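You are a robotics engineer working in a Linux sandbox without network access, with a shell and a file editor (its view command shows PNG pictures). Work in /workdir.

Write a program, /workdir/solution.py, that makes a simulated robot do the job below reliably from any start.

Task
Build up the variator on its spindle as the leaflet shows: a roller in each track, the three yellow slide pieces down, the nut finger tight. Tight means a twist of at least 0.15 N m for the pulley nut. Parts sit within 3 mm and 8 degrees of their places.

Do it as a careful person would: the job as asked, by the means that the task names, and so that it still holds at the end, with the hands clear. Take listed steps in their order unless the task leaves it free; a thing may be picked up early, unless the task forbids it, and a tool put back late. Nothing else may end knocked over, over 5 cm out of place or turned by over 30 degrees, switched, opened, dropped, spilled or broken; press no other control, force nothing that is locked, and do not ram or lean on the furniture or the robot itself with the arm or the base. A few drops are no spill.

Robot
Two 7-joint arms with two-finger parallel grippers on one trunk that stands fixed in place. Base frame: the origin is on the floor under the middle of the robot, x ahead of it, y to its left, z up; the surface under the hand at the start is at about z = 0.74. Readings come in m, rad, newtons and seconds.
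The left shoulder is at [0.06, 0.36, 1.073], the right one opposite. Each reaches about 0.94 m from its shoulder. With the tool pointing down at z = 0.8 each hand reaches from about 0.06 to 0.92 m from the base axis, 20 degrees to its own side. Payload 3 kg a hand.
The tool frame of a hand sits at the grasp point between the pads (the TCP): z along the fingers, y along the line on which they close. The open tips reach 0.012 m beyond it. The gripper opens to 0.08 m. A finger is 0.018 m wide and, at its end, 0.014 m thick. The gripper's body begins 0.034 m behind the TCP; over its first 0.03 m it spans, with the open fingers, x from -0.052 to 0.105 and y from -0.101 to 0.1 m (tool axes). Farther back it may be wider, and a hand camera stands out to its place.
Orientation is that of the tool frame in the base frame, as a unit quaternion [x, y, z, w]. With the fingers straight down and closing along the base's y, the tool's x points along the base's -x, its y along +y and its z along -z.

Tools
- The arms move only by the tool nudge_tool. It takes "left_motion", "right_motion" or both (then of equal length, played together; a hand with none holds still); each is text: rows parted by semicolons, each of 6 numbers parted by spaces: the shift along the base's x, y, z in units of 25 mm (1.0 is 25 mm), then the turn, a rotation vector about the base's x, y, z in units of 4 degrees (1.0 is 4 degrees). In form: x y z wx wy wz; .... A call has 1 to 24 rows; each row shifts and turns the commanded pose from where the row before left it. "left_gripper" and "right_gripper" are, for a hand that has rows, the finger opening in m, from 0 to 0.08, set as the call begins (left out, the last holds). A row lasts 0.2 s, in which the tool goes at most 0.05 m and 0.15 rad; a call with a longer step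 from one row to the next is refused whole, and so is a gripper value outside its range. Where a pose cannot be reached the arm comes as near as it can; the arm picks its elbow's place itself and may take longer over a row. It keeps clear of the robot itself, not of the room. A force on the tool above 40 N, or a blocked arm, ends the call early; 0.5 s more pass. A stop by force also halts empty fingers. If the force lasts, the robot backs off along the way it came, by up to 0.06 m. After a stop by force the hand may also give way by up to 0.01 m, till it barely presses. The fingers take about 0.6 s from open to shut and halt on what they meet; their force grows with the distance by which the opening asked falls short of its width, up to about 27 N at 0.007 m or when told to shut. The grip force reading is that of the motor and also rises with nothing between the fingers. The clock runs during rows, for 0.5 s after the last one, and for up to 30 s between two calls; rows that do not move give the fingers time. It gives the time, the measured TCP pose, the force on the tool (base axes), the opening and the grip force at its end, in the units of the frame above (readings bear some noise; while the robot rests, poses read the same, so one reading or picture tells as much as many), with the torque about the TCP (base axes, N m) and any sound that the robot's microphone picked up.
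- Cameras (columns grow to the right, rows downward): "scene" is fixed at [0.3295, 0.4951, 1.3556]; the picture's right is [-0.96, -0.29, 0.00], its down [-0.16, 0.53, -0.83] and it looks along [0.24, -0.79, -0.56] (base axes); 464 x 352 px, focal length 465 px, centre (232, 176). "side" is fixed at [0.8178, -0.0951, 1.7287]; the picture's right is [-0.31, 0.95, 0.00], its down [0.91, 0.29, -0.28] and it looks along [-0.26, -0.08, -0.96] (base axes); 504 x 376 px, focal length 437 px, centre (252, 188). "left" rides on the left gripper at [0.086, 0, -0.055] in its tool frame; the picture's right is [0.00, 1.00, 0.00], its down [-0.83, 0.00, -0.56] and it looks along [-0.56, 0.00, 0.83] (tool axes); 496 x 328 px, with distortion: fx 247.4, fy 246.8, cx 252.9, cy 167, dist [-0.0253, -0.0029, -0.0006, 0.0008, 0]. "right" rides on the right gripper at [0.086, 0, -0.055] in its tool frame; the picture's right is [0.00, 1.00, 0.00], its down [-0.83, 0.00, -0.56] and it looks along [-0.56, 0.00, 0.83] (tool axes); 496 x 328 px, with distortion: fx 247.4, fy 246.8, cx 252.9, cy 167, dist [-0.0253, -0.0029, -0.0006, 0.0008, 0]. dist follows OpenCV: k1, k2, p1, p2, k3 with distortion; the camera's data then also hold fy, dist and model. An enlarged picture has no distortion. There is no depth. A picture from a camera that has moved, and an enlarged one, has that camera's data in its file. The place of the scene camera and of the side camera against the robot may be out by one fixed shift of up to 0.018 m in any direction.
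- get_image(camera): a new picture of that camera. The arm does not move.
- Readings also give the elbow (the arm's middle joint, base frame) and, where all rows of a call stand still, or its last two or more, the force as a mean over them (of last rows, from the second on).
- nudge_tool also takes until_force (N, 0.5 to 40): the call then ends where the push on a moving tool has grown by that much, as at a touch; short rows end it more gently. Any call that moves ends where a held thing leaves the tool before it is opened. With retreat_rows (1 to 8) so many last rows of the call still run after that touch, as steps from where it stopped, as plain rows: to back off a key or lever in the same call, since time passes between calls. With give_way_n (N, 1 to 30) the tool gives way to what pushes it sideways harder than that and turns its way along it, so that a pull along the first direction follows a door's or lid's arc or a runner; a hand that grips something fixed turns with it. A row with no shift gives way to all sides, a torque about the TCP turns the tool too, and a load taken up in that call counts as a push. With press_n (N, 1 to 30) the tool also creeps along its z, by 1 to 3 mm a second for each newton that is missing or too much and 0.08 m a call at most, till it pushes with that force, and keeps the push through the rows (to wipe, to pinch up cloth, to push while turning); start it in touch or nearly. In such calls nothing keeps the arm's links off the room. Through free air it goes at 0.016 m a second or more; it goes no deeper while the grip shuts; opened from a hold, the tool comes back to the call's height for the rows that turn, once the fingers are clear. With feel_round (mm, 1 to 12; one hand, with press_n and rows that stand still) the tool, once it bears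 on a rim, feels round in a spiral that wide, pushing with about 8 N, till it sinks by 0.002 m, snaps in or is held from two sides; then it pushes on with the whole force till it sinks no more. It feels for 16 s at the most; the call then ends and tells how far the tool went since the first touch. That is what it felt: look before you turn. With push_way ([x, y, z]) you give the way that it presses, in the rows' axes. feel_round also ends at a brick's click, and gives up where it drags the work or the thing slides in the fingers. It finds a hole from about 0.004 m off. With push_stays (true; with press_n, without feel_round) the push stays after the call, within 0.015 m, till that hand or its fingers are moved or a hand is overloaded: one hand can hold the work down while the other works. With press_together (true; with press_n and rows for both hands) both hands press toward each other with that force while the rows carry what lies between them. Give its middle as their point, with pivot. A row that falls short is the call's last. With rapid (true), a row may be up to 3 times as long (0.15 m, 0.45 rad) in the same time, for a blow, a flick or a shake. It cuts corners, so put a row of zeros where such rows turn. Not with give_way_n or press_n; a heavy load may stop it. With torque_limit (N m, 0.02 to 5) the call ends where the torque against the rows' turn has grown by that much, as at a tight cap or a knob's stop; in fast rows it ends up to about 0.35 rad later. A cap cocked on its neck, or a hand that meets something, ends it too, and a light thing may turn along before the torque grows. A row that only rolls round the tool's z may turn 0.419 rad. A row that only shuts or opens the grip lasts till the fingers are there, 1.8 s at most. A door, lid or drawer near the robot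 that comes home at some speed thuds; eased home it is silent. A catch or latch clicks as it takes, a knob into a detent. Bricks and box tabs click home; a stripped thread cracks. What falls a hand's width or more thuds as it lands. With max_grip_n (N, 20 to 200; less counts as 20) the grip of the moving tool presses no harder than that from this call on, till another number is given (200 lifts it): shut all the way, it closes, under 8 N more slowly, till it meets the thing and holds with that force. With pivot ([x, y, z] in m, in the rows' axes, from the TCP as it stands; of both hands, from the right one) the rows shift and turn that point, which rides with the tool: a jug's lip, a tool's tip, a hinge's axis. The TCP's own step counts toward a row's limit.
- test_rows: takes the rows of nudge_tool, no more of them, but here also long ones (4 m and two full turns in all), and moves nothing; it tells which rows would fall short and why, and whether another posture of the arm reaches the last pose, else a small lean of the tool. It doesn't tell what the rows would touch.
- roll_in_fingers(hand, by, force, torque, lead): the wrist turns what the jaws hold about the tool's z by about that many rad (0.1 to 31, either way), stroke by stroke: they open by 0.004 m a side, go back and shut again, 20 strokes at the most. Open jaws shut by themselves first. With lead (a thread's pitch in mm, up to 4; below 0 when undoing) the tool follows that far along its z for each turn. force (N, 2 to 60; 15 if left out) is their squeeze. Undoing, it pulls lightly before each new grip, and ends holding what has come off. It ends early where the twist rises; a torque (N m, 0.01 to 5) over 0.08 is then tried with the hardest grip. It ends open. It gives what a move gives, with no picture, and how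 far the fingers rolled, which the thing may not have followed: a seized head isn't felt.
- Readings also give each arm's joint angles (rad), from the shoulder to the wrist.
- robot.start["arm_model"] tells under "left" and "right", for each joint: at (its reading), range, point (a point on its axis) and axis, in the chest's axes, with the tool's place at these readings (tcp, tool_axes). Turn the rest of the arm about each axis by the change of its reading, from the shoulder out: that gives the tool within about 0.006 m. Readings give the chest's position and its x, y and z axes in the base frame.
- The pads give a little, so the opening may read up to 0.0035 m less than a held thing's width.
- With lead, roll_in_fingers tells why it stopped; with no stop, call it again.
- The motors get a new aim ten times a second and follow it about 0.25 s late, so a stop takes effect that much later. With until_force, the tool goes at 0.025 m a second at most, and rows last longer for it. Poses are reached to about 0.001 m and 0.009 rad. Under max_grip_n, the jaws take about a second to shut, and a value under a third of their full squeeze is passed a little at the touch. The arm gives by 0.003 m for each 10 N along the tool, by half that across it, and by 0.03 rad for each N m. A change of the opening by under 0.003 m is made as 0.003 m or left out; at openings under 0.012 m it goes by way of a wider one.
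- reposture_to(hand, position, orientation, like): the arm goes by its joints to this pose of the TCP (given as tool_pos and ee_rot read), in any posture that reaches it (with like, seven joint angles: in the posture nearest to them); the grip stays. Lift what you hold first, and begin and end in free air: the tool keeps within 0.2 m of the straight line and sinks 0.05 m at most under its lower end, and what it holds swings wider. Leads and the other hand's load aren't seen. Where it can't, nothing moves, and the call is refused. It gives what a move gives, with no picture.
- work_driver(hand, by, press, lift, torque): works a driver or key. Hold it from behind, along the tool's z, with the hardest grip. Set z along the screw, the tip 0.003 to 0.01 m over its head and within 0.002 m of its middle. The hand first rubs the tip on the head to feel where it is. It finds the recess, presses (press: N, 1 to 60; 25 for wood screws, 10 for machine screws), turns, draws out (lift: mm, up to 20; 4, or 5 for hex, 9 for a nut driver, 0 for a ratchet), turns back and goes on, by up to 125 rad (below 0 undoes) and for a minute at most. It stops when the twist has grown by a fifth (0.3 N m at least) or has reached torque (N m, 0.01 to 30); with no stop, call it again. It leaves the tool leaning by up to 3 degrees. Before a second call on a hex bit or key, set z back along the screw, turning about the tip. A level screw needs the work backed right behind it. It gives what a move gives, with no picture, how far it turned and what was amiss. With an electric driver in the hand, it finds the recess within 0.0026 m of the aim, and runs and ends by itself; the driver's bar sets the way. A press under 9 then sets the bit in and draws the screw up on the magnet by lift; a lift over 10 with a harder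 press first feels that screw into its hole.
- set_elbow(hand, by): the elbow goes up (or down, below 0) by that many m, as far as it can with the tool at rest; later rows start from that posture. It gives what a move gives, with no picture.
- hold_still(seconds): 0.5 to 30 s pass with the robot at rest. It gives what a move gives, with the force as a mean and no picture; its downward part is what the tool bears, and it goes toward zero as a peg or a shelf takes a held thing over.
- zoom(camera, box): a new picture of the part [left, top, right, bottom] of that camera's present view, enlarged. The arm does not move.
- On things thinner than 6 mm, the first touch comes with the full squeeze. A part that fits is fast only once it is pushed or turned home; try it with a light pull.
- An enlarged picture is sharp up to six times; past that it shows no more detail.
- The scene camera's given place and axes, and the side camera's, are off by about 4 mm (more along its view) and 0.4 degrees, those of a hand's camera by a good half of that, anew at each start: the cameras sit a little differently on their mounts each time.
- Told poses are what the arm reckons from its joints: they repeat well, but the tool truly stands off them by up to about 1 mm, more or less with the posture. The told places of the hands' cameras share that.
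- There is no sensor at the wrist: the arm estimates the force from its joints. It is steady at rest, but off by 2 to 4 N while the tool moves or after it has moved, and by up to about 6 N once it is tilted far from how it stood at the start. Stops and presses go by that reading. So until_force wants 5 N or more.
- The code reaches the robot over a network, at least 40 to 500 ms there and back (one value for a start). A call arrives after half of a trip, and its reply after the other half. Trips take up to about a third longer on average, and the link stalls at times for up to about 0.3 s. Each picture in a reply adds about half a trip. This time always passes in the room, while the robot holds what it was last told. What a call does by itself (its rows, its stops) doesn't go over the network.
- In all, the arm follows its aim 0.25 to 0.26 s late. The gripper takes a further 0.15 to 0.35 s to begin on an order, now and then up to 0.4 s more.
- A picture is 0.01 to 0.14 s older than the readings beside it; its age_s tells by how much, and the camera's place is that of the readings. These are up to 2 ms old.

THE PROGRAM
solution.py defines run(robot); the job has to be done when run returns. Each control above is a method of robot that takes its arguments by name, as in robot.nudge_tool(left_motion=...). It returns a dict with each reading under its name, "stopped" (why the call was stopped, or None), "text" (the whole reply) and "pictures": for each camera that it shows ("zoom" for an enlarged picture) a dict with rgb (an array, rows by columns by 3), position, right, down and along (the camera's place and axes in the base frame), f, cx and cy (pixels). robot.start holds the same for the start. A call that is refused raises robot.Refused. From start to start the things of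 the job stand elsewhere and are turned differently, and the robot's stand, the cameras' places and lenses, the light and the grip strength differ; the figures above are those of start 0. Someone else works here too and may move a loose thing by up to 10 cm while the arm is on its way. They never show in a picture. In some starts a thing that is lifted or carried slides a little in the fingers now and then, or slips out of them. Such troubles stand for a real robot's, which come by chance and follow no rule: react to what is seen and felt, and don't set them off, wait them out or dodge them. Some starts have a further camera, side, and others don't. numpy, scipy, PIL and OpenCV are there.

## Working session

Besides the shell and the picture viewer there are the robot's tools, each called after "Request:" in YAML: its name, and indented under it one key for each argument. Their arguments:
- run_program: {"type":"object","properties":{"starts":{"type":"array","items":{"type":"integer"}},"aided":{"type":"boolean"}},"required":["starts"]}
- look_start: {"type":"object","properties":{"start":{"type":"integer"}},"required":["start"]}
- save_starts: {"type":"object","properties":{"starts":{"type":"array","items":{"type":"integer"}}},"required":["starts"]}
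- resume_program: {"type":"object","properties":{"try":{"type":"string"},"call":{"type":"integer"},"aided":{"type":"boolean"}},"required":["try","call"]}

Start 0 reads:
time: 0.0
left_tool_pos: [0.4063, 0.06, 1.0653]
left_ee_rot: [-0.001, 1.0, 0.0, 0.001]
left_force: [0.0, 0.0, 0.0]
left_ft_torque: [0.0, 0.0, 0.0]
left_finger_gap: 0.08
left_gripper_force: 0.0
left_joint angles: [0.553, -0.262, 0.154, 2.372, 0.045, 1.028, 0.679]
left_elbow: [0.0498, 0.3509, 1.399]
right_tool_pos: [0.5203, -0.2558, 1.0908]
right_ee_rot: [0.0, 1.0, 0.0, 0.0]
right_force: [0.0, 0.0, 0.0]
right_ft_torque: [0.0, 0.0, 0.0]
right_finger_gap: 0.08
right_gripper_force: 0.1
right_joint angles: [0.11, -0.243, 0.106, 2.286, 0.03, 1.098, 0.199]
right_elbow: [0.063, -0.351, 1.399]
chest position: [0.0001, 0.0003, 1.0729]
chest axes: [[1.0, 0.0004, 0.0], [-0.0004, 1.0, 0.0], [0.0, 0.0, 1.0]]
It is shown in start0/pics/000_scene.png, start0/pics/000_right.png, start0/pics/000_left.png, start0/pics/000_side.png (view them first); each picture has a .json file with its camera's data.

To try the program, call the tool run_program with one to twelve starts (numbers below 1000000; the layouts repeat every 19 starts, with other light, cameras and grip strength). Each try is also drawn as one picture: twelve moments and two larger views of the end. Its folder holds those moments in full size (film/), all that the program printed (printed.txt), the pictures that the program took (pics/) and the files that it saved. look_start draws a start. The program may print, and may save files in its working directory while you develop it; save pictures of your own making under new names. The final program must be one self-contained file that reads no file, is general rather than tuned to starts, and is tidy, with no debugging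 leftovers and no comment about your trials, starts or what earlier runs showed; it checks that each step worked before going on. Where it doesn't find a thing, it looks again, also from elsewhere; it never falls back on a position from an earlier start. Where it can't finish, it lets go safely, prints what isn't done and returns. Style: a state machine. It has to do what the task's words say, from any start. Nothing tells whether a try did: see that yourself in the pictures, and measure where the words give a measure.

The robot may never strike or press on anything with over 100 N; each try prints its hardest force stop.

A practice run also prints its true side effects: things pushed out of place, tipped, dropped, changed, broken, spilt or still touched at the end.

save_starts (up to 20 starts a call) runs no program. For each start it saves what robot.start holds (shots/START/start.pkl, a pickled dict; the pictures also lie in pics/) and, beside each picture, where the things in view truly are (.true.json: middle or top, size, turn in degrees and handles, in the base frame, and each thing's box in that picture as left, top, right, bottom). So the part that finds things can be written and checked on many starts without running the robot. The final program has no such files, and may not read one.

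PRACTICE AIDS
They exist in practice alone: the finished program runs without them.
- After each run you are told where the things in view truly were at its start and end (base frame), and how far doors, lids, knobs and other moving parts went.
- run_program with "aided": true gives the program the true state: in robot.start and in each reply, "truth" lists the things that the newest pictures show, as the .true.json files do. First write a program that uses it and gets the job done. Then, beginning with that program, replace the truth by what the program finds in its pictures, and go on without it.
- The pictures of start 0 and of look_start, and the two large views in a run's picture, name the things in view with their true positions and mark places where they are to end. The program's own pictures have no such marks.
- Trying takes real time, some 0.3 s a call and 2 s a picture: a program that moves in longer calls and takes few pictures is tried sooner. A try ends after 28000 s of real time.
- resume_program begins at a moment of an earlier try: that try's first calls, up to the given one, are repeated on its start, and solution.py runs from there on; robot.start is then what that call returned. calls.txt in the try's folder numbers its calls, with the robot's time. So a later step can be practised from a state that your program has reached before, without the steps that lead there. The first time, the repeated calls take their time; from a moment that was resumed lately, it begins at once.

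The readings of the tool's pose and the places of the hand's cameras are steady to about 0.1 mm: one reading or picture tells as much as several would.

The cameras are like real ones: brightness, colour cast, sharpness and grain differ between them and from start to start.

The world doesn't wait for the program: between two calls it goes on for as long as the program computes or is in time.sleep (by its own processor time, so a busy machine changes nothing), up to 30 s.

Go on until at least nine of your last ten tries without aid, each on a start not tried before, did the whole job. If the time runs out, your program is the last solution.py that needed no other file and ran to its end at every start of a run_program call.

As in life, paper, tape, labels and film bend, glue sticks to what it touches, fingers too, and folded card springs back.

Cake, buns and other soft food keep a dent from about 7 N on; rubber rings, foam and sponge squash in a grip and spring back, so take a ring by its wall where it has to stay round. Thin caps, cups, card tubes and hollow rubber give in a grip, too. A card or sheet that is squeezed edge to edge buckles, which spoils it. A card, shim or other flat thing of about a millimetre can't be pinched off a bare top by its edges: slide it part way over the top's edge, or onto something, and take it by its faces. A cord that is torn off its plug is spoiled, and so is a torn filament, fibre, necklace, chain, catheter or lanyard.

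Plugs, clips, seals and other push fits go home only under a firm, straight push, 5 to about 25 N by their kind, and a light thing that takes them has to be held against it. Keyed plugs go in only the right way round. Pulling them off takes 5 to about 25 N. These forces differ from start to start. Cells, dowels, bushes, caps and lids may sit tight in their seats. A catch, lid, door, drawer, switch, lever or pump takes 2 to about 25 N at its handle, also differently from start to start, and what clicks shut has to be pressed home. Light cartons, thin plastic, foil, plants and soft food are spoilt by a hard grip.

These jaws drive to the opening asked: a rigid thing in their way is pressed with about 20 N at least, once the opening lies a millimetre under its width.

```bash
cd /workdir; ls -laR . | head -50; cat start0/pics/*.json; nproc; free -g; python3 -c "import cv2, numpy, scipy; print(cv2.__version__, numpy.__version__, scipy.__version__)"; pip list 2>/dev/null
```

```text
.:
total 16
drwxr-xr-x  4 agent agent 4096 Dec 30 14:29 .
drwxr-xr-x 22 root  root  4096 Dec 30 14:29 ..
drwxr-xr-x  2 agent agent 4096 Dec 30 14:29 pics
drwxr-xr-x  3 agent agent 4096 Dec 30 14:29 start0

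./pics:
total 8
drwxr-xr-x 2 agent agent 4096 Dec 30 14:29 .
drwxr-xr-x 4 agent agent 4096 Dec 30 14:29 ..

./start0:
total 12
drwxr-xr-x 3 agent agent 4096 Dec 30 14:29 .
drwxr-xr-x 4 agent agent 4096 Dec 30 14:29 ..
drwxr-xr-x 2 agent agent 4096 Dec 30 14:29 pics

./start0/pics:
total 1132
drwxr-xr-x 2 agent agent   4096 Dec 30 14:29 .
drwxr-xr-x 3 agent agent   4096 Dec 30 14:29 ..
-rw-r--r-- 1 agent agent    276 Jan  1  1970 000_left.json
-rw-r--r-- 1 agent agent 279632 Jan  1  1970 000_left.png
-rw-r--r-- 1 agent agent    274 Jan  1  1970 000_right.json
-rw-r--r-- 1 agent agent 257762 Jan  1  1970 000_right.png
-rw-r--r-- 1 agent agent    198 Jan  1  1970 000_scene.json
-rw-r--r-- 1 agent agent 259175 Jan  1  1970 000_scene.png
-rw-r--r-- 1 agent agent    195 Jan  1  1970 000_side.json
-rw-r--r-- 1 agent agent 328852 Jan  1  1970 000_side.png
{"position": [0.3221, 0.0591, 1.1194], "right": [-0.0002, 1.0, 0.0017], "down": [0.8263, -0.0008, 0.5632], "along": [0.5632, 0.0016, -0.8263], "f": 247.4, "cx": 252.9, "cy": 167.0, "fy": 246.8, "dist": [-0.0253, -0.0029, -0.0006, 0.0008, 0], "model": "radial", "age_s": 0.037}{"position": [0.4344, -0.256, 1.1461], "right": [0.0005, 1.0, 0.0028], "down": [0.8272, -0.0019, 0.5619], "along": [0.5619, 0.002, -0.8272], "f": 247.4, "cx": 252.9, "cy": 167.0, "fy": 246.8, "dist": [-0.0253, -0.0029, -0.0006, 0.0008, 0], "model": "radial", "age_s": 0.043}{"position": [0.3295, 0.4951, 1.3556], "right": [-0.9558, -0.2939, 0.0], "down": [-0.1637, 0.5326, -0.8304], "along": [0.244, -0.7937, -0.5572], "f": 464.8, "cx": 232.0, "cy": 176.0, "age_s": 0.022}{"position": [0.8178, -0.0951, 1.7287], "right": [-0.306, 0.952, 0.0], "down": [0.9147, 0.294, -0.2773], "along": [-0.264, -0.0849, -0.9608], "f": 436.9, "cx": 252.0, "cy": 188.0, "age_s": 0.046}2
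               total        used        free      shared  buff/cache   available
Mem:               3           0           3           0           0           3
Swap:              0           0           0
4.12.0 2.3.5 1.16.1
```

View /workdir/start0/pics/000_scene.png

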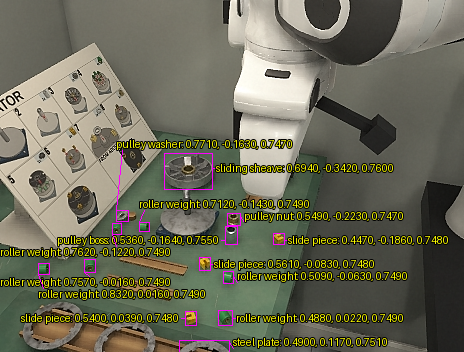

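View /workdir/start0/pics/000_right.png

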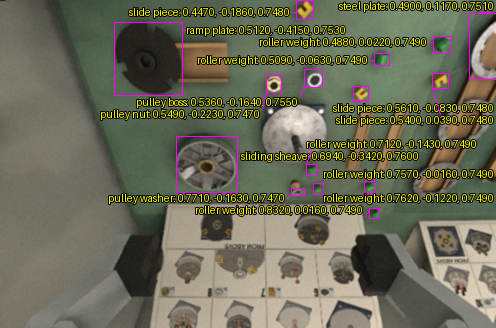

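View /workdir/start0/pics/000_left.png

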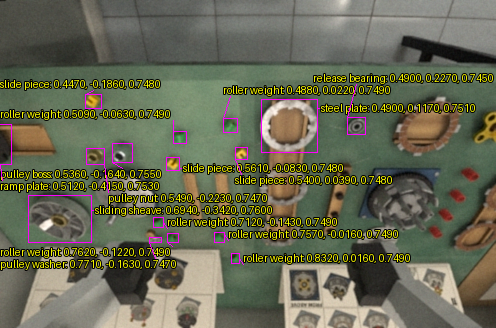

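View /workdir/start0/pics/000_side.png

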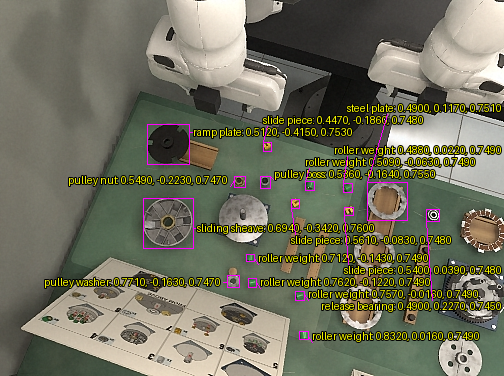

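Request:
save_starts:
  starts: [0,1,2,3,4,5,6,7,8,9,10,11,12,13,14,15,16,17,18]

```text
shots/0: start.pkl, pics/000_scene.true.json, pics/000_right.true.json, pics/000_left.true.json, pics/000_side.true.json
shots/1: start.pkl, pics/000_scene.true.json, pics/000_right.true.json, pics/000_left.true.json, pics/000_side.true.json
shots/2: start.pkl, pics/000_scene.true.json, pics/000_right.true.json, pics/000_left.true.json, pics/000_side.true.json
shots/3: start.pkl, pics/000_scene.true.json, pics/000_right.true.json, pics/000_left.true.json, pics/000_side.true.json
shots/4: start.pkl, pics/000_scene.true.json, pics/000_right.true.json, pics/000_left.true.json, pics/000_side.true.json
shots/5: start.pkl, pics/000_scene.true.json, pics/000_right.true.json, pics/000_left.true.json, pics/000_side.true.json
shots/6: start.pkl, pics/000_scene.true.json, pics/000_right.true.json, pics/000_left.true.json, pics/000_side.true.json
shots/7: start.pkl, pics/000_scene.true.json, pics/000_right.true.json, pics/000_left.true.json, pics/000_side.true.json
shots/8: start.pkl, pics/000_scene.true.json, pics/000_right.true.json, pics/000_left.true.json, pics/000_side.true.json
shots/9: start.pkl, pics/000_scene.true.json, pics/000_right.true.json, pics/000_left.true.json, pics/000_side.true.json
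shots/10: start.pkl, pics/000_scene.true.json, pics/000_right.true.json, pics/000_left.true.json, pics/000_side.true.json
shots/11: start.pkl, pics/000_scene.true.json, pics/000_right.true.json, pics/000_left.true.json, pics/000_side.true.json
shots/12: start.pkl, pics/000_scene.true.json, pics/000_right.true.json, pics/000_left.true.json, pics/000_side.true.json
shots/13: start.pkl, pics/000_scene.true.json, pics/000_right.true.json, pics/000_left.true.json, pics/000_side.true.json
shots/14: start.pkl, pics/000_scene.true.json, pics/000_right.true.json, pics/000_left.true.json, pics/000_side.true.json
shots/15: start.pkl, pics/000_scene.true.json, pics/000_right.true.json, pics/000_left.true.json, pics/000_side.true.json
shots/16: start.pkl, pics/000_scene.true.json, pics/000_right.true.json, pics/000_left.true.json, pics/000_side.true.json
shots/17: start.pkl, pics/000_scene.true.json, pics/000_right.true.json, pics/000_left.true.json, pics/000_side.true.json
shots/18: start.pkl, pics/000_scene.true.json, pics/000_right.true.json, pics/000_left.true.json, pics/000_side.true.json
```

```bash
cd /workdir; ls -R shots | head -40; cat shots/0/pics/*side*.true.json; python3 -c "
import pickle
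d=pickle.load(open('shots/0/start.pkl','rb'))
for k,v in d.items():
    if k!='pictures': print(k, ':', v)
print({k:list(v.keys()) for k,v in d['pictures'].items()})
"
```

```text
shots:
0
1
10
11
12
13
14
15
16
17
18
2
3
4
5
6
7
8
9

shots/0:
pics
start.pkl

shots/0/pics:
000_left.json
000_left.png
000_left.true.json
000_right.json
000_right.png
000_right.true.json
000_scene.json
000_scene.png
000_scene.true.json
000_side.json
000_side.png
000_side.true.json

shots/1:
{"time_s": 0.0, "things": [{"name": "pulley boss", "centre": [0.536, -0.164, 0.755], "size": [0.022, 0.022, 0.03], "yaw": -128.0, "tilt": 0, "foot_top_z": [0.74, 0.77], "box": [260, 176, 270, 188]}, {"name": "sliding sheave", "centre": [0.694, -0.342, 0.76], "size": [0.11, 0.11, 0.04], "yaw": -125.0, "tilt": 0, "foot_top_z": [0.74, 0.78], "box": [143, 198, 193, 248]}, {"name": "roller weight", "centre": [0.762, -0.122, 0.749], "size": [0.018, 0.014, 0.018], "yaw": -148.0, "tilt": 0, "foot_top_z": [0.74, 0.758], "box": [248, 278, 256, 287]}, {"name": "roller weight", "centre": [0.757, -0.016, 0.749], "size": [0.018, 0.014, 0.018], "yaw": -145.0, "tilt": 0, "foot_top_z": [0.74, 0.758], "box": [295, 291, 304, 300]}, {"name": "roller weight", "centre": [0.832, 0.016, 0.749], "size": [0.018, 0.014, 0.018], "yaw": 113.0, "tilt": 0, "foot_top_z": [0.74, 0.758], "box": [299, 331, 308, 339]}, {"name": "roller weight", "centre": [0.509, -0.063, 0.749], "size": [0.018, 0.014, 0.018], "yaw": -89.0, "tilt": 0, "foot_top_z": [0.74, 0.758], "box": [305, 181, 314, 190]}, {"name": "roller weight", "centre": [0.488, 0.022, 0.749], "size": [0.018, 0.014, 0.018], "yaw": 47.0, "tilt": 0, "foot_top_z": [0.74, 0.758], "box": [343, 183, 352, 192]}, {"name": "roller weight", "centre": [0.712, -0.143, 0.749], "size": [0.018, 0.014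, 0.018], "yaw": -82.0, "tilt": 0, "foot_top_z": [0.74, 0.758], "box": [246, 254, 254, 261]}, {"name": "ramp plate", "centre": [0.512, -0.415, 0.753], "size": [0.102, 0.1, 0.014], "yaw": 12.0, "tilt": 6, "foot_top_z": [0.739, 0.766], "box": [147, 124, 189, 164]}, {"name": "slide piece", "centre": [0.561, -0.083, 0.748], "size": [0.014, 0.016, 0.015], "yaw": 138.0, "tilt": 0, "foot_top_z": [0.74, 0.755], "box": [291, 199, 299, 208]}, {"name": "slide piece", "centre": [0.447, -0.186, 0.748], "size": [0.014, 0.016, 0.015], "yaw": -133.0, "tilt": 0, "foot_top_z": [0.74, 0.755], "box": [263, 142, 271, 151]}, {"name": "slide piece", "centre": [0.54, 0.039, 0.748], "size": [0.014, 0.016, 0.015], "yaw": 37.0, "tilt": 0, "foot_top_z": [0.74, 0.755], "box": [344, 207, 353, 215]}, {"name": "pulley washer", "centre": [0.771, -0.163, 0.747], "size": [0.028, 0.028, 0.003], "yaw": -85.0, "tilt": 24, "foot_top_z": [0.738, 0.755], "box": [227, 275, 239, 287]}, {"name": "pulley nut", "centre": [0.549, -0.223, 0.747], "size": [0.026, 0.026, 0.013], "yaw": -29.0, "tilt": 0, "foot_top_z": [0.74, 0.753], "box": [234, 176, 245, 187]}, {"name": "steel plate", "centre": [0.49, 0.117, 0.751], "size": [0.09, 0.09, 0.002], "yaw": -90.0, "tilt": 0, "foot_top_z": [0.75, 0.752], "box": [367, 182, 407, 220]}, {"name": "release bearing", "centre": [0.49, 0.227, 0.745], "size": [0.026, 0.026, 0.01], "yaw": -90.0, "tilt": 0, "foot_top_z": [0.74, 0.75], "box": [426, 209, 439, 221]}]}stopped : None
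text : time: 0.0
left_tool_pos: [0.4063, 0.06, 1.0653]
left_ee_rot: [-0.001, 1.0, 0.0, 0.001]
left_force: [0.0, 0.0, 0.0]
left_ft_torque: [0.0, 0.0, 0.0]
left_finger_gap: 0.08
left_gripper_force: 0.0
left_joint angles: [0.553, -0.262, 0.154, 2.372, 0.045, 1.028, 0.679]
left_elbow: [0.0498, 0.3509, 1.399]
right_tool_pos: [0.5203, -0.2558, 1.0908]
right_ee_rot: [0.0, 1.0, 0.0, 0.0]
right_force: [0.0, 0.0, 0.0]
right_ft_torque: [0.0, 0.0, 0.0]
right_finger_gap: 0.08
right_gripper_force: 0.1
right_joint angles: [0.11, -0.243, 0.106, 2.286, 0.03, 1.098, 0.199]
right_elbow: [0.063, -0.351, 1.399]
chest position: [0.0001, 0.0003, 1.0729]
chest axes: [[1.0, 0.0004, 0.0], [-0.0004, 1.0, 0.0], [0.0, 0.0, 1.0]]
time : 0.0
left_tool_pos : [0.4063, 0.06, 1.0653]
left_ee_rot : [-0.001, 1.0, 0.0, 0.001]
left_force : [0.0, 0.0, 0.0]
left_ft_torque : [0.0, 0.0, 0.0]
left_finger_gap : 0.08
left_gripper_force : 0.0
left_joint angles : [0.553, -0.262, 0.154, 2.372, 0.045, 1.028, 0.679]
left_elbow : [0.0498, 0.3509, 1.399]
right_tool_pos : [0.5203, -0.2558, 1.0908]
right_ee_rot : [0.0, 1.0, 0.0, 0.0]
right_force : [0.0, 0.0, 0.0]
right_ft_torque : [0.0, 0.0, 0.0]
right_finger_gap : 0.08
right_gripper_force : 0.1
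right_joint angles : [0.11, -0.243, 0.106, 2.286, 0.03, 1.098, 0.199]
right_elbow : [0.063, -0.351, 1.399]
chest position : [0.0001, 0.0003, 1.0729]
chest axes : [[1.0, 0.0004, 0.0], [-0.0004, 1.0, 0.0], [0.0, 0.0, 1.0]]
arm_model : {'left': {'at': [0.55344, -0.26267, 0.15307, 2.3719, 0.04608, 1.0287, 0.67841], 'range': [[-2.86234, 2.86234], [-1.72788, 1.72788], [-2.86234, 2.86234], [0.10472, 3.03687], [-2.86234, 2.86234], [-0.57596, 3.12414], [-3.64774, 2.07694]], 'point': [[0.06, 0.36, 0.0], [0.06, 0.36, 0.0], [-0.0098, 0.4031, 0.3052], [0.0506, 0.351, 0.3263], [0.3377, 0.1151, 0.1992], [0.3377, 0.1151, 0.1992], [0.4064, 0.0599, 0.0923]], 'axis': [[0.0, 0.0, -1.0], [0.5256, 0.8507, 0.0], [0.2209, -0.1365, -0.9657], [0.6448, 0.7634, 0.0396], [-0.6678, 0.5374, 0.515], [0.6269, 0.7791, 0.0001], [-0.001, 0.0007, 1.0]], 'slides': [False, False, False, False, False, False, False], 'tcp': [0.4065, 0.0598, -0.0077], 'tool_axes': [[-1.0, -0.0008, -0.001], [-0.0008, 1.0, -0.0007], [0.001, -0.0007, -1.0]]}, 'right': {'at': [0.10926, -0.24295, 0.10647, 2.28586, 0.02932, 1.09799, 0.19897], 'range': [[-2.86234, 2.86234], [-1.72788, 1.72788], [-2.86234, 2.86234], [0.10472, 3.03687], [-2.86234, 2.86234], [-0.57596, 3.12414], [-3.64774, 2.07694]], 'point': [[0.06, -0.36, 0.0], [0.06, -0.36, 0.0], [-0.0156, -0.3683, 0.3067], [0.0626, -0.3509, 0.3265], [0.434, -0.2734, 0.2248], [0.434, -0.2734, 0.2248], [0.5202, -0.2559, 0.1178]], 'axis': [[0.0, 0.0, 1.0], [-0.109, 0.994, 0.0], [-0.2391, -0.0262, 0.9706], [-0.2109, 0.9772, -0.0256], [0.8724, 0.1764, -0.4558], [-0.1979, 0.9802, 0.0005], [-0.0005, 0.0004, -1.0]], 'slides': [False, False, False, False, False, False, False], 'tcp': [0.5202, -0.2559, 0.0178], 'tool_axes': [[-1.0, -0.0002, 0.0005], [-0.0002, 1.0, 0.0004], [-0.0005, 0.0004, -1.0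]]}}
{'scene': ['position', 'right', 'down', 'along', 'f', 'cx', 'cy', 'age_s', 'rgb'], 'right': ['position', 'right', 'down', 'along', 'f', 'cx', 'cy', 'fy', 'dist', 'model', 'age_s', 'rgb'], 'left': ['position', 'right', 'down', 'along', 'f', 'cx', 'cy', 'fy', 'dist', 'model', 'age_s', 'rgb'], 'side': ['position', 'right', 'down', 'along', 'f', 'cx', 'cy', 'age_s', 'rgb']}
```

```bash
cd /workdir; cat > /tmp/a.py <<'E'
import pickle, json, glob, cv2, numpy as np
for s in range(19):
    d=pickle.load(open(f'shots/{s}/start.pkl','rb'))
    T={}
    for f in glob.glob(f'shots/{s}/pics/*.true.json'):
        for t in json.load(open(f))['things']:
            T[(t['name'],tuple(t['centre']))]=t
    print(s, list(d['pictures']), d['left_tool_pos'], d['right_tool_pos'], d['chest position'], d['chest axes'][0])
    for k in sorted(T):
        t=T[k]
        if s<4 or t['name'] in('sliding sheave','ramp plate','pulley washer','pulley nut','pulley boss'):
            print('   ',t['name'],t['centre'],t['size'],t['yaw'],t['tilt'],t['foot_top_z'], {a:b for a,b in t.items() if a not in ('name','centre','size','yaw','tilt','foot_top_z','box')})
ims=[]
for s in range(19):
    d=pickle.load(open(f'shots/{s}/start.pkl','rb'))
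    ims.append(cv2.resize(d['pictures']['side']['rgb'][:,:,::-1],(504,376)))
ims.append(ims[0]*0)
for j in range(0,20,6):
    z=ims[j:j+6]
    while len(z)<6: z.append(ims[0]*0)
    cv2.imwrite(f'/tmp/m{j//6}.png',np.vstack([np.hstack(z[:3]),np.hstack(z[3:])]))
E
python3 /tmp/a.py
```

```text
0 ['scene', 'right', 'left', 'side'] [0.4063, 0.06, 1.0653] [0.5203, -0.2558, 1.0908] [0.0001, 0.0003, 1.0729] [1.0, 0.0004, 0.0]
    pulley boss [0.536, -0.164, 0.755] [0.022, 0.022, 0.03] -128.0 0 [0.74, 0.77] {}
    pulley nut [0.549, -0.223, 0.747] [0.026, 0.026, 0.013] -29.0 0 [0.74, 0.753] {}
    pulley washer [0.771, -0.163, 0.747] [0.028, 0.028, 0.003] -85.0 24 [0.738, 0.755] {}
    ramp plate [0.512, -0.415, 0.753] [0.102, 0.1, 0.014] 12.0 6 [0.739, 0.766] {}
    release bearing [0.49, 0.227, 0.745] [0.026, 0.026, 0.01] -90.0 0 [0.74, 0.75] {}
    roller weight [0.488, 0.022, 0.749] [0.018, 0.014, 0.018] 47.0 0 [0.74, 0.758] {}
    roller weight [0.509, -0.063, 0.749] [0.018, 0.014, 0.018] -89.0 0 [0.74, 0.758] {}
    roller weight [0.712, -0.143, 0.749] [0.018, 0.014, 0.018] -82.0 0 [0.74, 0.758] {}
    roller weight [0.757, -0.016, 0.749] [0.018, 0.014, 0.018] -145.0 0 [0.74, 0.758] {}
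    roller weight [0.762, -0.122, 0.749] [0.018, 0.014, 0.018] -148.0 0 [0.74, 0.758] {}
    roller weight [0.832, 0.016, 0.749] [0.018, 0.014, 0.018] 113.0 0 [0.74, 0.758] {}
    slide piece [0.447, -0.186, 0.748] [0.014, 0.016, 0.015] -133.0 0 [0.74, 0.755] {}
    slide piece [0.54, 0.039, 0.748] [0.014, 0.016, 0.015] 37.0 0 [0.74, 0.755] {}
    slide piece [0.561, -0.083, 0.748] [0.014, 0.016, 0.015] 138.0 0 [0.74, 0.755] {}
    sliding sheave [0.694, -0.342, 0.76] [0.11, 0.11, 0.04] -125.0 0 [0.74, 0.78] {}
    steel plate [0.49, 0.117, 0.751] [0.09, 0.09, 0.002] -90.0 0 [0.75, 0.752] {}
1 ['scene', 'right', 'left', 'side'] [0.4846, 0.0185, 1.1042] [0.332, -0.354, 1.1051] [-0.0001, -0.0, 1.073] [1.0, 0.0004, 0.0]
    pulley boss [0.56, -0.129, 0.755] [0.022, 0.022, 0.03] 164.0 0 [0.74, 0.77] {}
    pulley nut [0.854, -0.321, 0.747] [0.026, 0.026, 0.013] -42.0 0 [0.74, 0.753] {}
    pulley washer [0.765, -0.155, 0.741] [0.028, 0.028, 0.003] -71.0 0 [0.74, 0.743] {}
    ramp plate [0.551, -0.407, 0.757] [0.102, 0.1, 0.014] -122.0 0 [0.75, 0.764] {}
    release bearing [0.54, 0.177, 0.745] [0.026, 0.026, 0.01] -90.0 0 [0.74, 0.75] {}
    roller weight [0.549, -0.3, 0.749] [0.018, 0.014, 0.018] 146.0 0 [0.74, 0.758] {}
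    roller weight [0.55, -0.224, 0.749] [0.018, 0.014, 0.018] 158.0 0 [0.74, 0.758] {}
    roller weight [0.619, -0.183, 0.749] [0.018, 0.014, 0.018] -141.0 0 [0.74, 0.758] {}
    roller weight [0.834, -0.173, 0.749] [0.018, 0.014, 0.018] 100.0 0 [0.74, 0.758] {}
    roller weight [0.856, -0.445, 0.749] [0.018, 0.014, 0.018] 58.0 0 [0.74, 0.758] {}
    roller weight [0.865, -0.221, 0.749] [0.018, 0.014, 0.018] 33.0 0 [0.74, 0.758] {}
    slide piece [0.603, -0.218, 0.748] [0.014, 0.016, 0.015] 167.0 0 [0.74, 0.755] {}
    slide piece [0.616, -0.297, 0.748] [0.014, 0.016, 0.015] 12.0 0 [0.74, 0.755] {}
    slide piece [0.738, -0.29, 0.748] [0.014, 0.016, 0.015] -52.0 0 [0.74, 0.755] {}
    sliding sheave [0.736, -0.396, 0.76] [0.11, 0.11, 0.04] 99.0 0 [0.74, 0.78] {}
    steel plate [0.54, 0.067, 0.751] [0.09, 0.09, 0.002] -90.0 0 [0.75, 0.752] {}
2 ['scene', 'right', 'left', 'side'] [0.4846, 0.0296, 1.098] [0.3903, -0.342, 1.0788] [0.0, -0.0001, 1.0728] [1.0, 0.0, 0.0]
    pulley boss [0.536, -0.338, 0.755] [0.022, 0.022, 0.03] 43.0 0 [0.74, 0.77] {}
    pulley nut [0.51, -0.424, 0.747] [0.026, 0.026, 0.013] 31.0 0 [0.74, 0.753] {}
    pulley washer [0.688, -0.276, 0.741] [0.028, 0.028, 0.003] -85.0 0 [0.74, 0.743] {}
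    ramp plate [0.383, -0.451, 0.754] [0.102, 0.1, 0.014] -118.0 8 [0.739, 0.768] {}
    roller weight [0.364, -0.213, 0.749] [0.018, 0.014, 0.018] 152.0 0 [0.74, 0.758] {}
    roller weight [0.365, -0.28, 0.749] [0.018, 0.014, 0.018] -120.0 0 [0.74, 0.758] {}
    roller weight [0.403, -0.271, 0.749] [0.018, 0.014, 0.018] 157.0 0 [0.74, 0.758] {}
    roller weight [0.409, -0.23, 0.749] [0.018, 0.014, 0.018] 129.0 0 [0.74, 0.758] {}
    roller weight [0.422, -0.186, 0.749] [0.018, 0.014, 0.018] -159.0 0 [0.74, 0.758] {}
    roller weight [0.657, -0.172, 0.749] [0.018, 0.014, 0.018] -58.0 0 [0.74, 0.758] {}
    slide piece [0.337, -0.087, 0.748] [0.014, 0.016, 0.015] 161.0 0 [0.74, 0.755] {}
    slide piece [0.439, -0.092, 0.748] [0.014, 0.016, 0.015] -114.0 0 [0.74, 0.755] {}
    slide piece [0.658, -0.098, 0.748] [0.014, 0.016, 0.015] -63.0 0 [0.74, 0.755] {}
    sliding sheave [0.642, -0.411, 0.76] [0.11, 0.11, 0.04] 102.0 0 [0.74, 0.78] {}
    steel plate [0.39, 0.067, 0.751] [0.09, 0.09, 0.002] -90.0 0 [0.75, 0.752] {}
    steel plate [0.515, 0.067, 0.751] [0.09, 0.09, 0.002] -90.0 0 [0.75, 0.752] {}
3 ['scene', 'right', 'left', 'side'] [0.4844, -0.0381, 1.0418] [0.3152, -0.4208, 1.0837] [0.0, -0.0001, 1.073] [1.0, 0.0004, 0.0]
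    pulley boss [0.594, -0.47, 0.755] [0.022, 0.022, 0.03] -22.0 0 [0.74, 0.77] {}
    pulley nut [0.539, -0.084, 0.747] [0.026, 0.026, 0.013] 173.0 0 [0.74, 0.753] {}
    pulley washer [0.741, -0.197, 0.741] [0.028, 0.028, 0.003] -57.0 0 [0.74, 0.743] {}
    ramp plate [0.564, -0.327, 0.754] [0.102, 0.1, 0.014] -85.0 8 [0.737, 0.77] {}
    roller weight [0.453, -0.236, 0.749] [0.018, 0.014, 0.018] -49.0 0 [0.74, 0.758] {}
    roller weight [0.471, -0.07, 0.749] [0.018, 0.014, 0.018] 136.0 0 [0.74, 0.758] {}
    roller weight [0.496, -0.233, 0.749] [0.018, 0.014, 0.018] -82.0 0 [0.74, 0.758] {}
    roller weight [0.524, -0.175, 0.749] [0.018, 0.014, 0.018] 137.0 0 [0.74, 0.758] {}
    roller weight [0.563, -0.145, 0.749] [0.018, 0.014, 0.018] 97.0 0 [0.74, 0.758] {}
    roller weight [0.804, -0.021, 0.749] [0.018, 0.014, 0.018] 101.0 0 [0.74, 0.758] {}
    slide piece [0.478, -0.129, 0.748] [0.014, 0.016, 0.015] -121.0 0 [0.74, 0.755] {}
    slide piece [0.53, -0.235, 0.748] [0.014, 0.016, 0.015] -131.0 0 [0.74, 0.755] {}
    slide piece [0.794, -0.162, 0.748] [0.014, 0.016, 0.015] -89.0 0 [0.74, 0.755] {}
    sliding sheave [0.709, -0.395, 0.76] [0.11, 0.11, 0.04] 160.0 0 [0.74, 0.78] {}
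    steel plate [0.49, 0.067, 0.751] [0.09, 0.09, 0.002] -90.0 0 [0.75, 0.752] {}
    steel plate [0.615, 0.067, 0.751] [0.09, 0.09, 0.002] -90.0 0 [0.75, 0.752] {}
4 ['scene', 'right', 'left', 'side'] [0.5589, -0.0313, 1.118] [0.4774, -0.511, 1.0967] [-0.0, -0.0001, 1.0731] [1.0, 0.0004, 0.0]
    pulley boss [0.398, -0.084, 0.755] [0.022, 0.022, 0.03] -124.0 0 [0.74, 0.77] {}
    pulley nut [0.629, -0.316, 0.747] [0.026, 0.026, 0.013] 115.0 0 [0.74, 0.753] {}
    pulley washer [0.63, -0.407, 0.741] [0.028, 0.028, 0.003] -111.0 0 [0.74, 0.743] {}
    ramp plate [0.38, -0.503, 0.753] [0.102, 0.1, 0.014] -86.0 7 [0.738, 0.769] {}
    sliding sheave [0.539, -0.445, 0.76] [0.11, 0.11, 0.04] 90.0 0 [0.74, 0.78] {}
5 ['scene', 'right', 'left', 'side'] [0.6494, 0.1243, 1.0451] [0.5003, -0.3529, 1.0869] [-0.0, 0.0, 1.0731] [1.0, 0.0004, 0.0]
    pulley boss [0.516, -0.055, 0.755] [0.022, 0.022, 0.03] 163.0 0 [0.74, 0.77] {}
    pulley nut [0.741, -0.257, 0.747] [0.026, 0.026, 0.013] -118.0 0 [0.74, 0.753] {}
    pulley washer [0.764, -0.193, 0.741] [0.028, 0.028, 0.003] -107.0 0 [0.74, 0.743] {}
    ramp plate [0.494, -0.211, 0.747] [0.102, 0.1, 0.014] -157.0 0 [0.74, 0.754] {}
    sliding sheave [0.65, -0.43, 0.76] [0.11, 0.11, 0.04] -14.0 0 [0.74, 0.78] {}
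6 ['scene', 'right', 'left', 'side'] [0.4822, -0.0536, 1.0213] [0.3398, -0.4048, 1.0512] [0.0, -0.0001, 1.0732] [1.0, 0.0004, 0.0]
    pulley boss [0.333, -0.259, 0.755] [0.022, 0.022, 0.03] -48.0 0 [0.74, 0.77] {}
    pulley nut [0.573, -0.334, 0.747] [0.026, 0.026, 0.013] 141.0 0 [0.74, 0.753] {}
    pulley washer [0.629, -0.313, 0.741] [0.028, 0.028, 0.003] -112.0 0 [0.74, 0.743] {}
    ramp plate [0.334, -0.535, 0.747] [0.102, 0.1, 0.014] 115.0 0 [0.74, 0.754] {}
    sliding sheave [0.588, -0.535, 0.76] [0.11, 0.11, 0.04] -16.0 0 [0.74, 0.78] {}
7 ['scene', 'right', 'left', 'side'] [0.5255, -0.0186, 1.0342] [0.5166, -0.4208, 1.0884] [-0.0001, 0.0001, 1.0729] [1.0, 0.0, 0.0]
    pulley boss [0.41, -0.23, 0.755] [0.022, 0.022, 0.03] -143.0 0 [0.74, 0.77] {}
    pulley nut [0.397, -0.166, 0.747] [0.026, 0.026, 0.013] -76.0 0 [0.74, 0.753] {}
    pulley washer [0.703, -0.256, 0.748] [0.028, 0.028, 0.003] -91.0 31 [0.74, 0.757] {}
    ramp plate [0.474, -0.481, 0.756] [0.102, 0.1, 0.014] -177.0 10 [0.74, 0.772] {}
    sliding sheave [0.661, -0.434, 0.76] [0.11, 0.11, 0.04] 134.0 0 [0.74, 0.78] {}
8 ['scene', 'right', 'left', 'side'] [0.5888, -0.002, 1.0706] [0.4419, -0.4435, 1.0785] [0.0001, -0.0, 1.073] [1.0, 0.0004, 0.0]
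    pulley boss [0.756, -0.143, 0.755] [0.022, 0.022, 0.03] -60.0 0 [0.74, 0.77] {}
    pulley nut [0.457, -0.171, 0.747] [0.026, 0.026, 0.013] 145.0 0 [0.74, 0.753] {}
    pulley washer [0.731, -0.235, 0.741] [0.028, 0.028, 0.003] -119.0 0 [0.74, 0.743] {}
    ramp plate [0.491, -0.537, 0.747] [0.102, 0.1, 0.014] 70.0 0 [0.74, 0.754] {}
    sliding sheave [0.67, -0.514, 0.76] [0.11, 0.11, 0.04] 133.0 0 [0.74, 0.78] {}
9 ['scene', 'right', 'left', 'side'] [0.5257, 0.0317, 1.0592] [0.4208, -0.329, 1.0476] [-0.0001, 0.0, 1.0729] [1.0, 0.0004, 0.0]
    pulley boss [0.523, -0.103, 0.755] [0.022, 0.022, 0.03] -99.0 0 [0.74, 0.77] {}
    pulley nut [0.639, -0.063, 0.747] [0.026, 0.026, 0.013] 57.0 0 [0.74, 0.753] {}
    pulley washer [0.574, -0.222, 0.741] [0.028, 0.028, 0.003] -71.0 0 [0.74, 0.743] {}
    ramp plate [0.324, -0.281, 0.754] [0.102, 0.1, 0.014] 86.0 8 [0.737, 0.771] {}
    sliding sheave [0.55, -0.338, 0.76] [0.11, 0.11, 0.04] -100.0 0 [0.74, 0.78] {}
10 ['scene', 'right', 'left', 'side'] [0.4832, -0.0448, 1.0211] [0.4027, -0.4042, 1.0643] [-0.0001, 0.0001, 1.0729] [1.0, 0.0004, 0.0]
    pulley boss [0.3, -0.263, 0.755] [0.022, 0.022, 0.03] -4.0 0 [0.74, 0.77] {}
    pulley nut [0.398, -0.047, 0.747] [0.026, 0.026, 0.013] 25.0 0 [0.74, 0.753] {}
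    pulley washer [0.588, -0.143, 0.741] [0.028, 0.028, 0.003] -104.0 0 [0.74, 0.743] {}
    ramp plate [0.365, -0.452, 0.747] [0.102, 0.1, 0.014] -167.0 0 [0.74, 0.754] {}
    sliding sheave [0.591, -0.353, 0.76] [0.11, 0.11, 0.04] -46.0 0 [0.74, 0.78] {}
11 ['scene', 'right', 'left', 'side'] [0.6234, 0.0287, 1.0542] [0.4502, -0.4062, 1.0329] [-0.0001, 0.0001, 1.073] [1.0, 0.0004, 0.0]
    pulley boss [0.471, -0.404, 0.757] [0.022, 0.022, 0.03] 180.0 0 [0.742, 0.772] {}
    pulley nut [0.725, -0.326, 0.747] [0.026, 0.026, 0.013] -80.0 0 [0.74, 0.753] {}
    pulley washer [0.728, -0.195, 0.741] [0.028, 0.028, 0.003] -96.0 0 [0.74, 0.743] {}
    ramp plate [0.421, -0.495, 0.754] [0.102, 0.1, 0.014] -176.0 8 [0.737, 0.77] {}
    sliding sheave [0.664, -0.462, 0.76] [0.11, 0.11, 0.04] -159.0 0 [0.74, 0.78] {}
12 ['scene', 'right', 'left', 'side'] [0.4831, 0.0447, 1.0406] [0.4118, -0.3362, 1.0252] [-0.0001, -0.0001, 1.0732] [1.0, 0.0004, 0.0]
    pulley boss [0.463, -0.004, 0.755] [0.022, 0.022, 0.03] 12.0 0 [0.74, 0.77] {}
    pulley nut [0.557, -0.303, 0.747] [0.026, 0.026, 0.013] 159.0 0 [0.74, 0.753] {}
    pulley washer [0.713, -0.17, 0.749] [0.028, 0.028, 0.003] -94.0 35 [0.74, 0.759] {}
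    ramp plate [0.503, -0.412, 0.753] [0.102, 0.1, 0.014] 1.0 7 [0.738, 0.767] {}
    sliding sheave [0.69, -0.358, 0.76] [0.11, 0.11, 0.04] 118.0 0 [0.74, 0.78] {}
13 ['scene', 'right', 'left', 'side'] [0.5043, 0.104, 1.098] [0.4702, -0.3431, 1.0386] [-0.0, 0.0001, 1.073] [1.0, 0.0004, 0.0]
    pulley boss [0.329, -0.067, 0.755] [0.022, 0.022, 0.03] 171.0 0 [0.74, 0.77] {}
    pulley nut [0.36, -0.152, 0.747] [0.026, 0.026, 0.013] -23.0 0 [0.74, 0.753] {}
    pulley washer [0.583, -0.229, 0.741] [0.028, 0.028, 0.003] -118.0 0 [0.74, 0.743] {}
    ramp plate [0.413, -0.281, 0.754] [0.102, 0.1, 0.014] -139.0 8 [0.739, 0.769] {}
    sliding sheave [0.59, -0.376, 0.76] [0.11, 0.11, 0.04] -60.0 0 [0.74, 0.78] {}
14 ['scene', 'right', 'left', 'side'] [0.5749, 0.0252, 1.0898] [0.4621, -0.4734, 1.0323] [-0.0001, 0.0001, 1.073] [1.0, 0.0004, 0.0]
    pulley boss [0.359, -0.271, 0.755] [0.022, 0.022, 0.03] -116.0 0 [0.74, 0.77] {}
    pulley nut [0.425, -0.077, 0.747] [0.026, 0.026, 0.013] 42.0 0 [0.74, 0.753] {}
    pulley washer [0.616, -0.336, 0.741] [0.028, 0.028, 0.003] -60.0 0 [0.74, 0.743] {}
    ramp plate [0.484, -0.477, 0.747] [0.102, 0.1, 0.014] 13.0 0 [0.74, 0.754] {}
    sliding sheave [0.636, -0.444, 0.76] [0.11, 0.11, 0.04] 166.0 0 [0.74, 0.78] {}
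15 ['scene', 'right', 'left', 'side'] [0.3336, -0.0411, 1.1212] [0.3569, -0.3761, 1.0962] [0.0, 0.0002, 1.0731] [1.0, 0.0004, 0.0]
    pulley boss [0.403, -0.539, 0.755] [0.022, 0.022, 0.03] -23.0 0 [0.74, 0.77] {}
    pulley nut [0.503, -0.395, 0.747] [0.026, 0.026, 0.013] 4.0 0 [0.74, 0.753] {}
    pulley washer [0.603, -0.272, 0.751] [0.028, 0.028, 0.003] -118.0 0 [0.75, 0.753] {}
    ramp plate [0.391, -0.411, 0.757] [0.102, 0.1, 0.014] -10.0 0 [0.75, 0.764] {}
    sliding sheave [0.547, -0.506, 0.76] [0.11, 0.11, 0.04] -65.0 0 [0.74, 0.78] {}
16 ['scene', 'right', 'left', 'side'] [0.6066, 0.1197, 1.0593] [0.5411, -0.2878, 1.1156] [-0.0002, 0.0001, 1.0731] [1.0, 0.0, 0.0]
    pulley boss [0.428, -0.186, 0.755] [0.022, 0.022, 0.03] -175.0 0 [0.74, 0.77] {}
    pulley nut [0.724, -0.23, 0.747] [0.026, 0.026, 0.013] 79.0 0 [0.74, 0.753] {}
    pulley washer [0.688, -0.118, 0.741] [0.028, 0.028, 0.003] -99.0 0 [0.74, 0.743] {}
    ramp plate [0.448, -0.441, 0.747] [0.102, 0.1, 0.014] -74.0 0 [0.74, 0.754] {}
    sliding sheave [0.608, -0.39, 0.76] [0.11, 0.11, 0.04] 21.0 0 [0.74, 0.78] {}
17 ['scene', 'right', 'left', 'side'] [0.4074, 0.0477, 1.0568] [0.4829, -0.4377, 1.0341] [0.0001, -0.0, 1.073] [1.0, 0.0, 0.0]
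    pulley boss [0.656, -0.128, 0.755] [0.022, 0.022, 0.03] 152.0 0 [0.74, 0.77] {}
    pulley nut [0.757, -0.05, 0.747] [0.026, 0.026, 0.013] 77.0 0 [0.74, 0.753] {}
    pulley washer [0.722, -0.17, 0.747] [0.028, 0.028, 0.003] -88.0 24 [0.74, 0.754] {}
    ramp plate [0.419, -0.39, 0.754] [0.102, 0.1, 0.014] -56.0 8 [0.74, 0.768] {}
    sliding sheave [0.685, -0.298, 0.76] [0.11, 0.11, 0.04] 114.0 0 [0.74, 0.78] {}
18 ['scene', 'right', 'left', 'side'] [0.407, 0.0543, 1.091] [0.5476, -0.4143, 1.0557] [0.0002, 0.0, 1.073] [1.0, 0.0004, 0.0]
    pulley boss [0.554, -0.22, 0.755] [0.022, 0.022, 0.03] 2.0 0 [0.74, 0.77] {}
    pulley nut [0.755, 0.032, 0.747] [0.026, 0.026, 0.013] -105.0 0 [0.74, 0.753] {}
    pulley washer [0.749, -0.157, 0.748] [0.028, 0.028, 0.003] -75.0 31 [0.74, 0.757] {}
    ramp plate [0.519, -0.39, 0.755] [0.102, 0.1, 0.014] 105.0 9 [0.738, 0.771] {}
    sliding sheave [0.737, -0.349, 0.76] [0.11, 0.11, 0.04] -18.0 0 [0.74, 0.78] {}
```

View /tmp/m0.png

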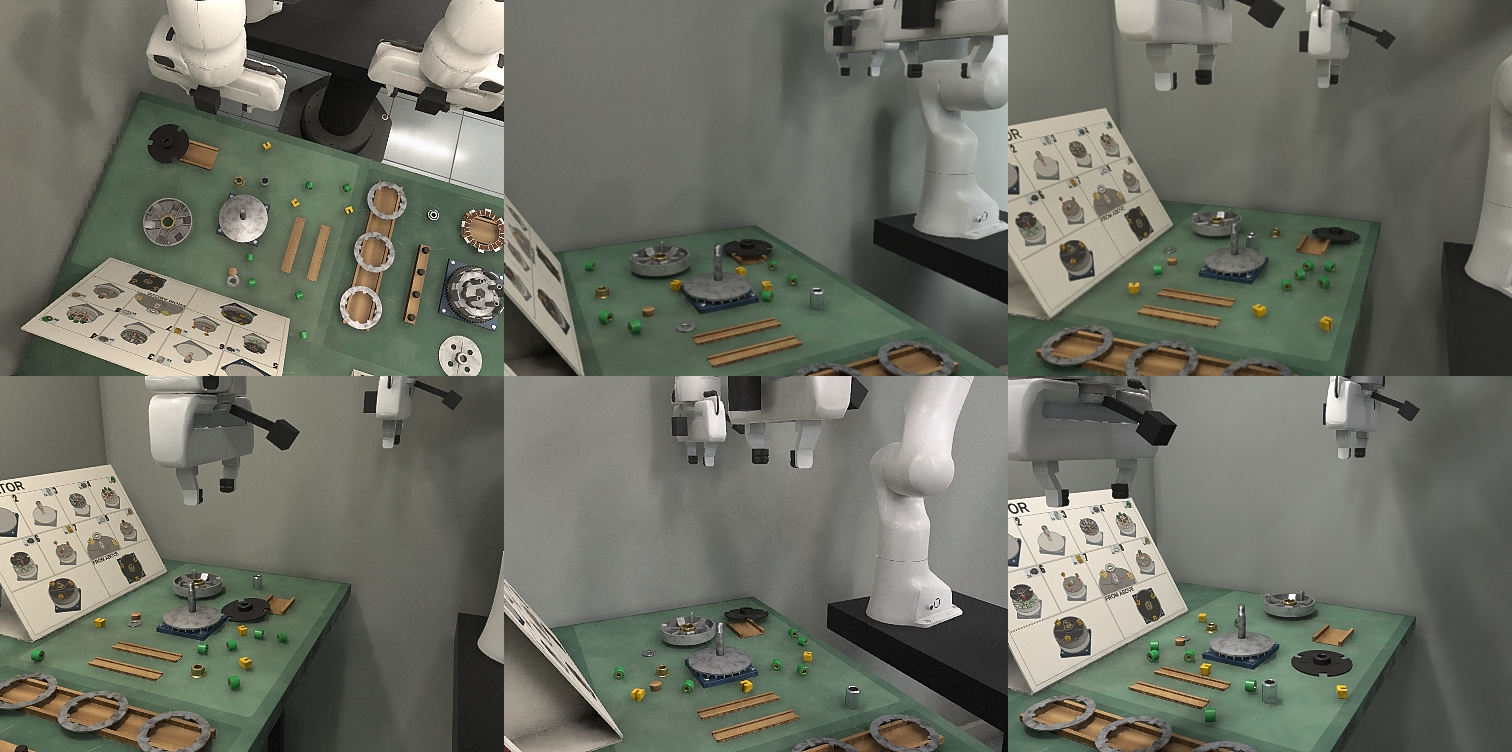

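```bash
cd /workdir; cat > solution.py <<'E'
import numpy as np, cv2, pickle, time
from scipy.spatial.transform import Rotation as R
def run(robot):
    def sv(n,r,k='zoom'):
        p=r['pictures'][k]
        cv2.imwrite(n+'.png',p['rgb'][:,:,::-1])
        print(n,p['rgb'].shape,{a:b for a,b in p.items() if a!='rgb'})
    print([m for m in dir(robot) if not m.startswith('_')])
    r=robot.zoom(camera='scene',box=[0,40,160,250]); sv('leaf',r); print(r['text'])
    r=robot.zoom(camera='scene',box=[0,40,80,140]); sv('leaf1',r)
    r=robot.zoom(camera='scene',box=[50,40,140,140]); sv('leaf2',r)
    r=robot.zoom(camera='scene',box=[0,130,80,230]); sv('leaf3',r)
    r=robot.zoom(camera='scene',box=[50,110,150,230]); sv('leaf4',r)
    r=robot.nudge_tool(right_motion='0 0 0 0 -2 0;'*5+'0 0 0 0 0 0')
    print(r['text']); print(r.keys(), r['pictures'].keys())
    r=robot.get_image(camera='right'); sv('r1',r,'right'); print(r['text'])
    r=robot.test_rows(right_motion='20 0 -10 0 0 0'); print(r)
    print(robot.start.get('truth'))
E
```

```text
(no output)
```

Request:
run_program:
  starts: [0]
  aided: true

```text
start 0: the program ran to its end; ended at 4 s after 8 calls; force stops 0; side effects: none; picture: runs/002_start0/film.png
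truly, at the start (base frame, m): pulley boss middle [0.536, -0.164, 0.755], turned -128.0 degrees; sliding sheave middle [0.694, -0.342, 0.76], turned -125.0 degrees; roller weight middle [0.762, -0.122, 0.749], turned -148.0 degrees; roller weight middle [0.757, -0.016, 0.749], turned -145.0 degrees; roller weight middle [0.832, 0.016, 0.749], turned 113.0 degrees; roller weight middle [0.509, -0.063, 0.749], turned -89.0 degrees; roller weight middle [0.488, 0.022, 0.749], turned 47.0 degrees; roller weight middle [0.712, -0.143, 0.749], turned -82.0 degrees; ramp plate middle [0.512, -0.415, 0.753], turned 12.0 degrees; slide piece middle [0.561, -0.083, 0.748], turned 138.0 degrees; slide piece middle [0.447, -0.186, 0.748], turned -133.0 degrees; slide piece middle [0.54, 0.039, 0.748], turned 37.0 degrees; pulley washer middle [0.771, -0.163, 0.747], turned -85.0 degrees; pulley nut middle [0.549, -0.223, 0.747], turned -29.0 degrees; steel plate middle [0.49, 0.117, 0.751], turned -90.0 degrees; release bearing middle [0.49, 0.227, 0.745], turned -90.0 degrees
truly, at the end (base frame, m): pulley boss middle [0.536, -0.164, 0.755], turned -128.0 degrees; sliding sheave middle [0.694, -0.342, 0.76], turned -125.0 degrees; roller weight middle [0.762, -0.122, 0.749], turned -148.0 degrees; roller weight middle [0.757, -0.016, 0.749], turned -145.0 degrees; roller weight middle [0.832, 0.016, 0.749], turned 113.0 degrees; roller weight middle [0.509, -0.063, 0.749], turned -89.0 degrees; roller weight middle [0.488, 0.022, 0.749], turned 47.0 degrees; roller weight middle [0.712, -0.143, 0.749], turned -82.0 degrees; ramp plate middle [0.512, -0.415, 0.753], turned 12.0 degrees; slide piece middle [0.561, -0.083, 0.748], turned 138.0 degrees; slide piece middle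 [0.447, -0.186, 0.748], turned -133.0 degrees; slide piece middle [0.54, 0.039, 0.748], turned 37.0 degrees; pulley washer middle [0.771, -0.163, 0.747], turned -85.0 degrees; pulley nut middle [0.549, -0.223, 0.747], turned -29.0 degrees; steel plate middle [0.49, 0.117, 0.751], turned -90.0 degrees; release bearing middle [0.49, 0.227, 0.745], turned -90.0 degrees
 'foot_top_z': [0.75, 0.752]}, {'name': 'release bearing', 'centre': [0.49, 0.227, 0.745], 'size': [0.026, 0.026, 0.01], 'yaw': -90.0, 'tilt': 0, 'foot_top_z': [0.74, 0.75]}], 'pictures': {}}
[{'name': 'pulley boss', 'centre': [0.536, -0.164, 0.755], 'size': [0.022, 0.022, 0.03], 'yaw': -128.0, 'tilt': 0, 'foot_top_z': [0.74, 0.77]}, {'name': 'sliding sheave', 'centre': [0.694, -0.342, 0.76], 'size': [0.11, 0.11, 0.04], 'yaw': -125.0, 'tilt': 0, 'foot_top_z': [0.74, 0.78]}, {'name': 'roller weight', 'centre': [0.762, -0.122, 0.749], 'size': [0.018, 0.014, 0.018], 'yaw': -148.0, 'tilt': 0, 'foot_top_z': [0.74, 0.758]}, {'name': 'roller weight', 'centre': [0.757, -0.016, 0.749], 'size': [0.018, 0.014, 0.018], 'yaw': -145.0, 'tilt': 0, 'foot_top_z': [0.74, 0.758]}, {'name': 'roller weight', 'centre': [0.832, 0.016, 0.749], 'size': [0.018, 0.014, 0.018], 'yaw': 113.0, 'tilt': 0, 'foot_top_z': [0.74, 0.758]}, {'name': 'roller weight', 'centre': [0.509, -0.063, 0.749], 'size': [0.018, 0.014, 0.018], 'yaw': -89.0, 'tilt': 0, 'foot_top_z': [0.74, 0.758]}, {'name': 'roller weight', 'centre': [0.488, 0.022, 0.749], 'size': [0.018, 0.014, 0.018], 'yaw': 47.0, 'tilt': 0, 'foot_top_z': [0.74, 0.758]}, {'name': 'roller weight', 'centre': [0.712, -0.143, 0.749], 'size': [0.018, 0.014, 0.018], 'yaw': -82.0, 'tilt': 0, 'foot_top_z': [0.74, 0.758]}, {'name': 'ramp plate', 'centre': [0.512, -0.415, 0.753], 'size': [0.102, 0.1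, 0.014], 'yaw': 12.0, 'tilt': 6, 'foot_top_z': [0.739, 0.766]}, {'name': 'slide piece', 'centre': [0.561, -0.083, 0.748], 'size': [0.014, 0.016, 0.015], 'yaw': 138.0, 'tilt': 0, 'foot_top_z': [0.74, 0.755]}, {'name': 'slide piece', 'centre': [0.447, -0.186, 0.748], 'size': [0.014, 0.016, 0.015], 'yaw': -133.0, 'tilt': 0, 'foot_top_z': [0.74, 0.755]}, {'name': 'slide piece', 'centre': [0.54, 0.039, 0.748], 'size': [0.014, 0.016, 0.015], 'yaw': 37.0, 'tilt': 0, 'foot_top_z': [0.74, 0.755]}, {'name': 'pulley washer', 'centre': [0.771, -0.163, 0.747], 'size': [0.028, 0.028, 0.003], 'yaw': -85.0, 'tilt': 24, 'foot_top_z': [0.738, 0.755]}, {'name': 'pulley nut', 'centre': [0.549, -0.223, 0.747], 'size': [0.026, 0.026, 0.013], 'yaw': -29.0, 'tilt': 0, 'foot_top_z': [0.74, 0.753]}, {'name': 'steel plate', 'centre': [0.49, 0.117, 0.751], 'size': [0.09, 0.09, 0.002], 'yaw': -90.0, 'tilt': 0, 'foot_top_z': [0.75, 0.752]}, {'name': 'release bearing', 'centre': [0.49, 0.227, 0.745], 'size': [0.026, 0.026, 0.01], 'yaw': -90.0, 'tilt': 0, 'foot_top_z': [0.74, 0.75]}]
```

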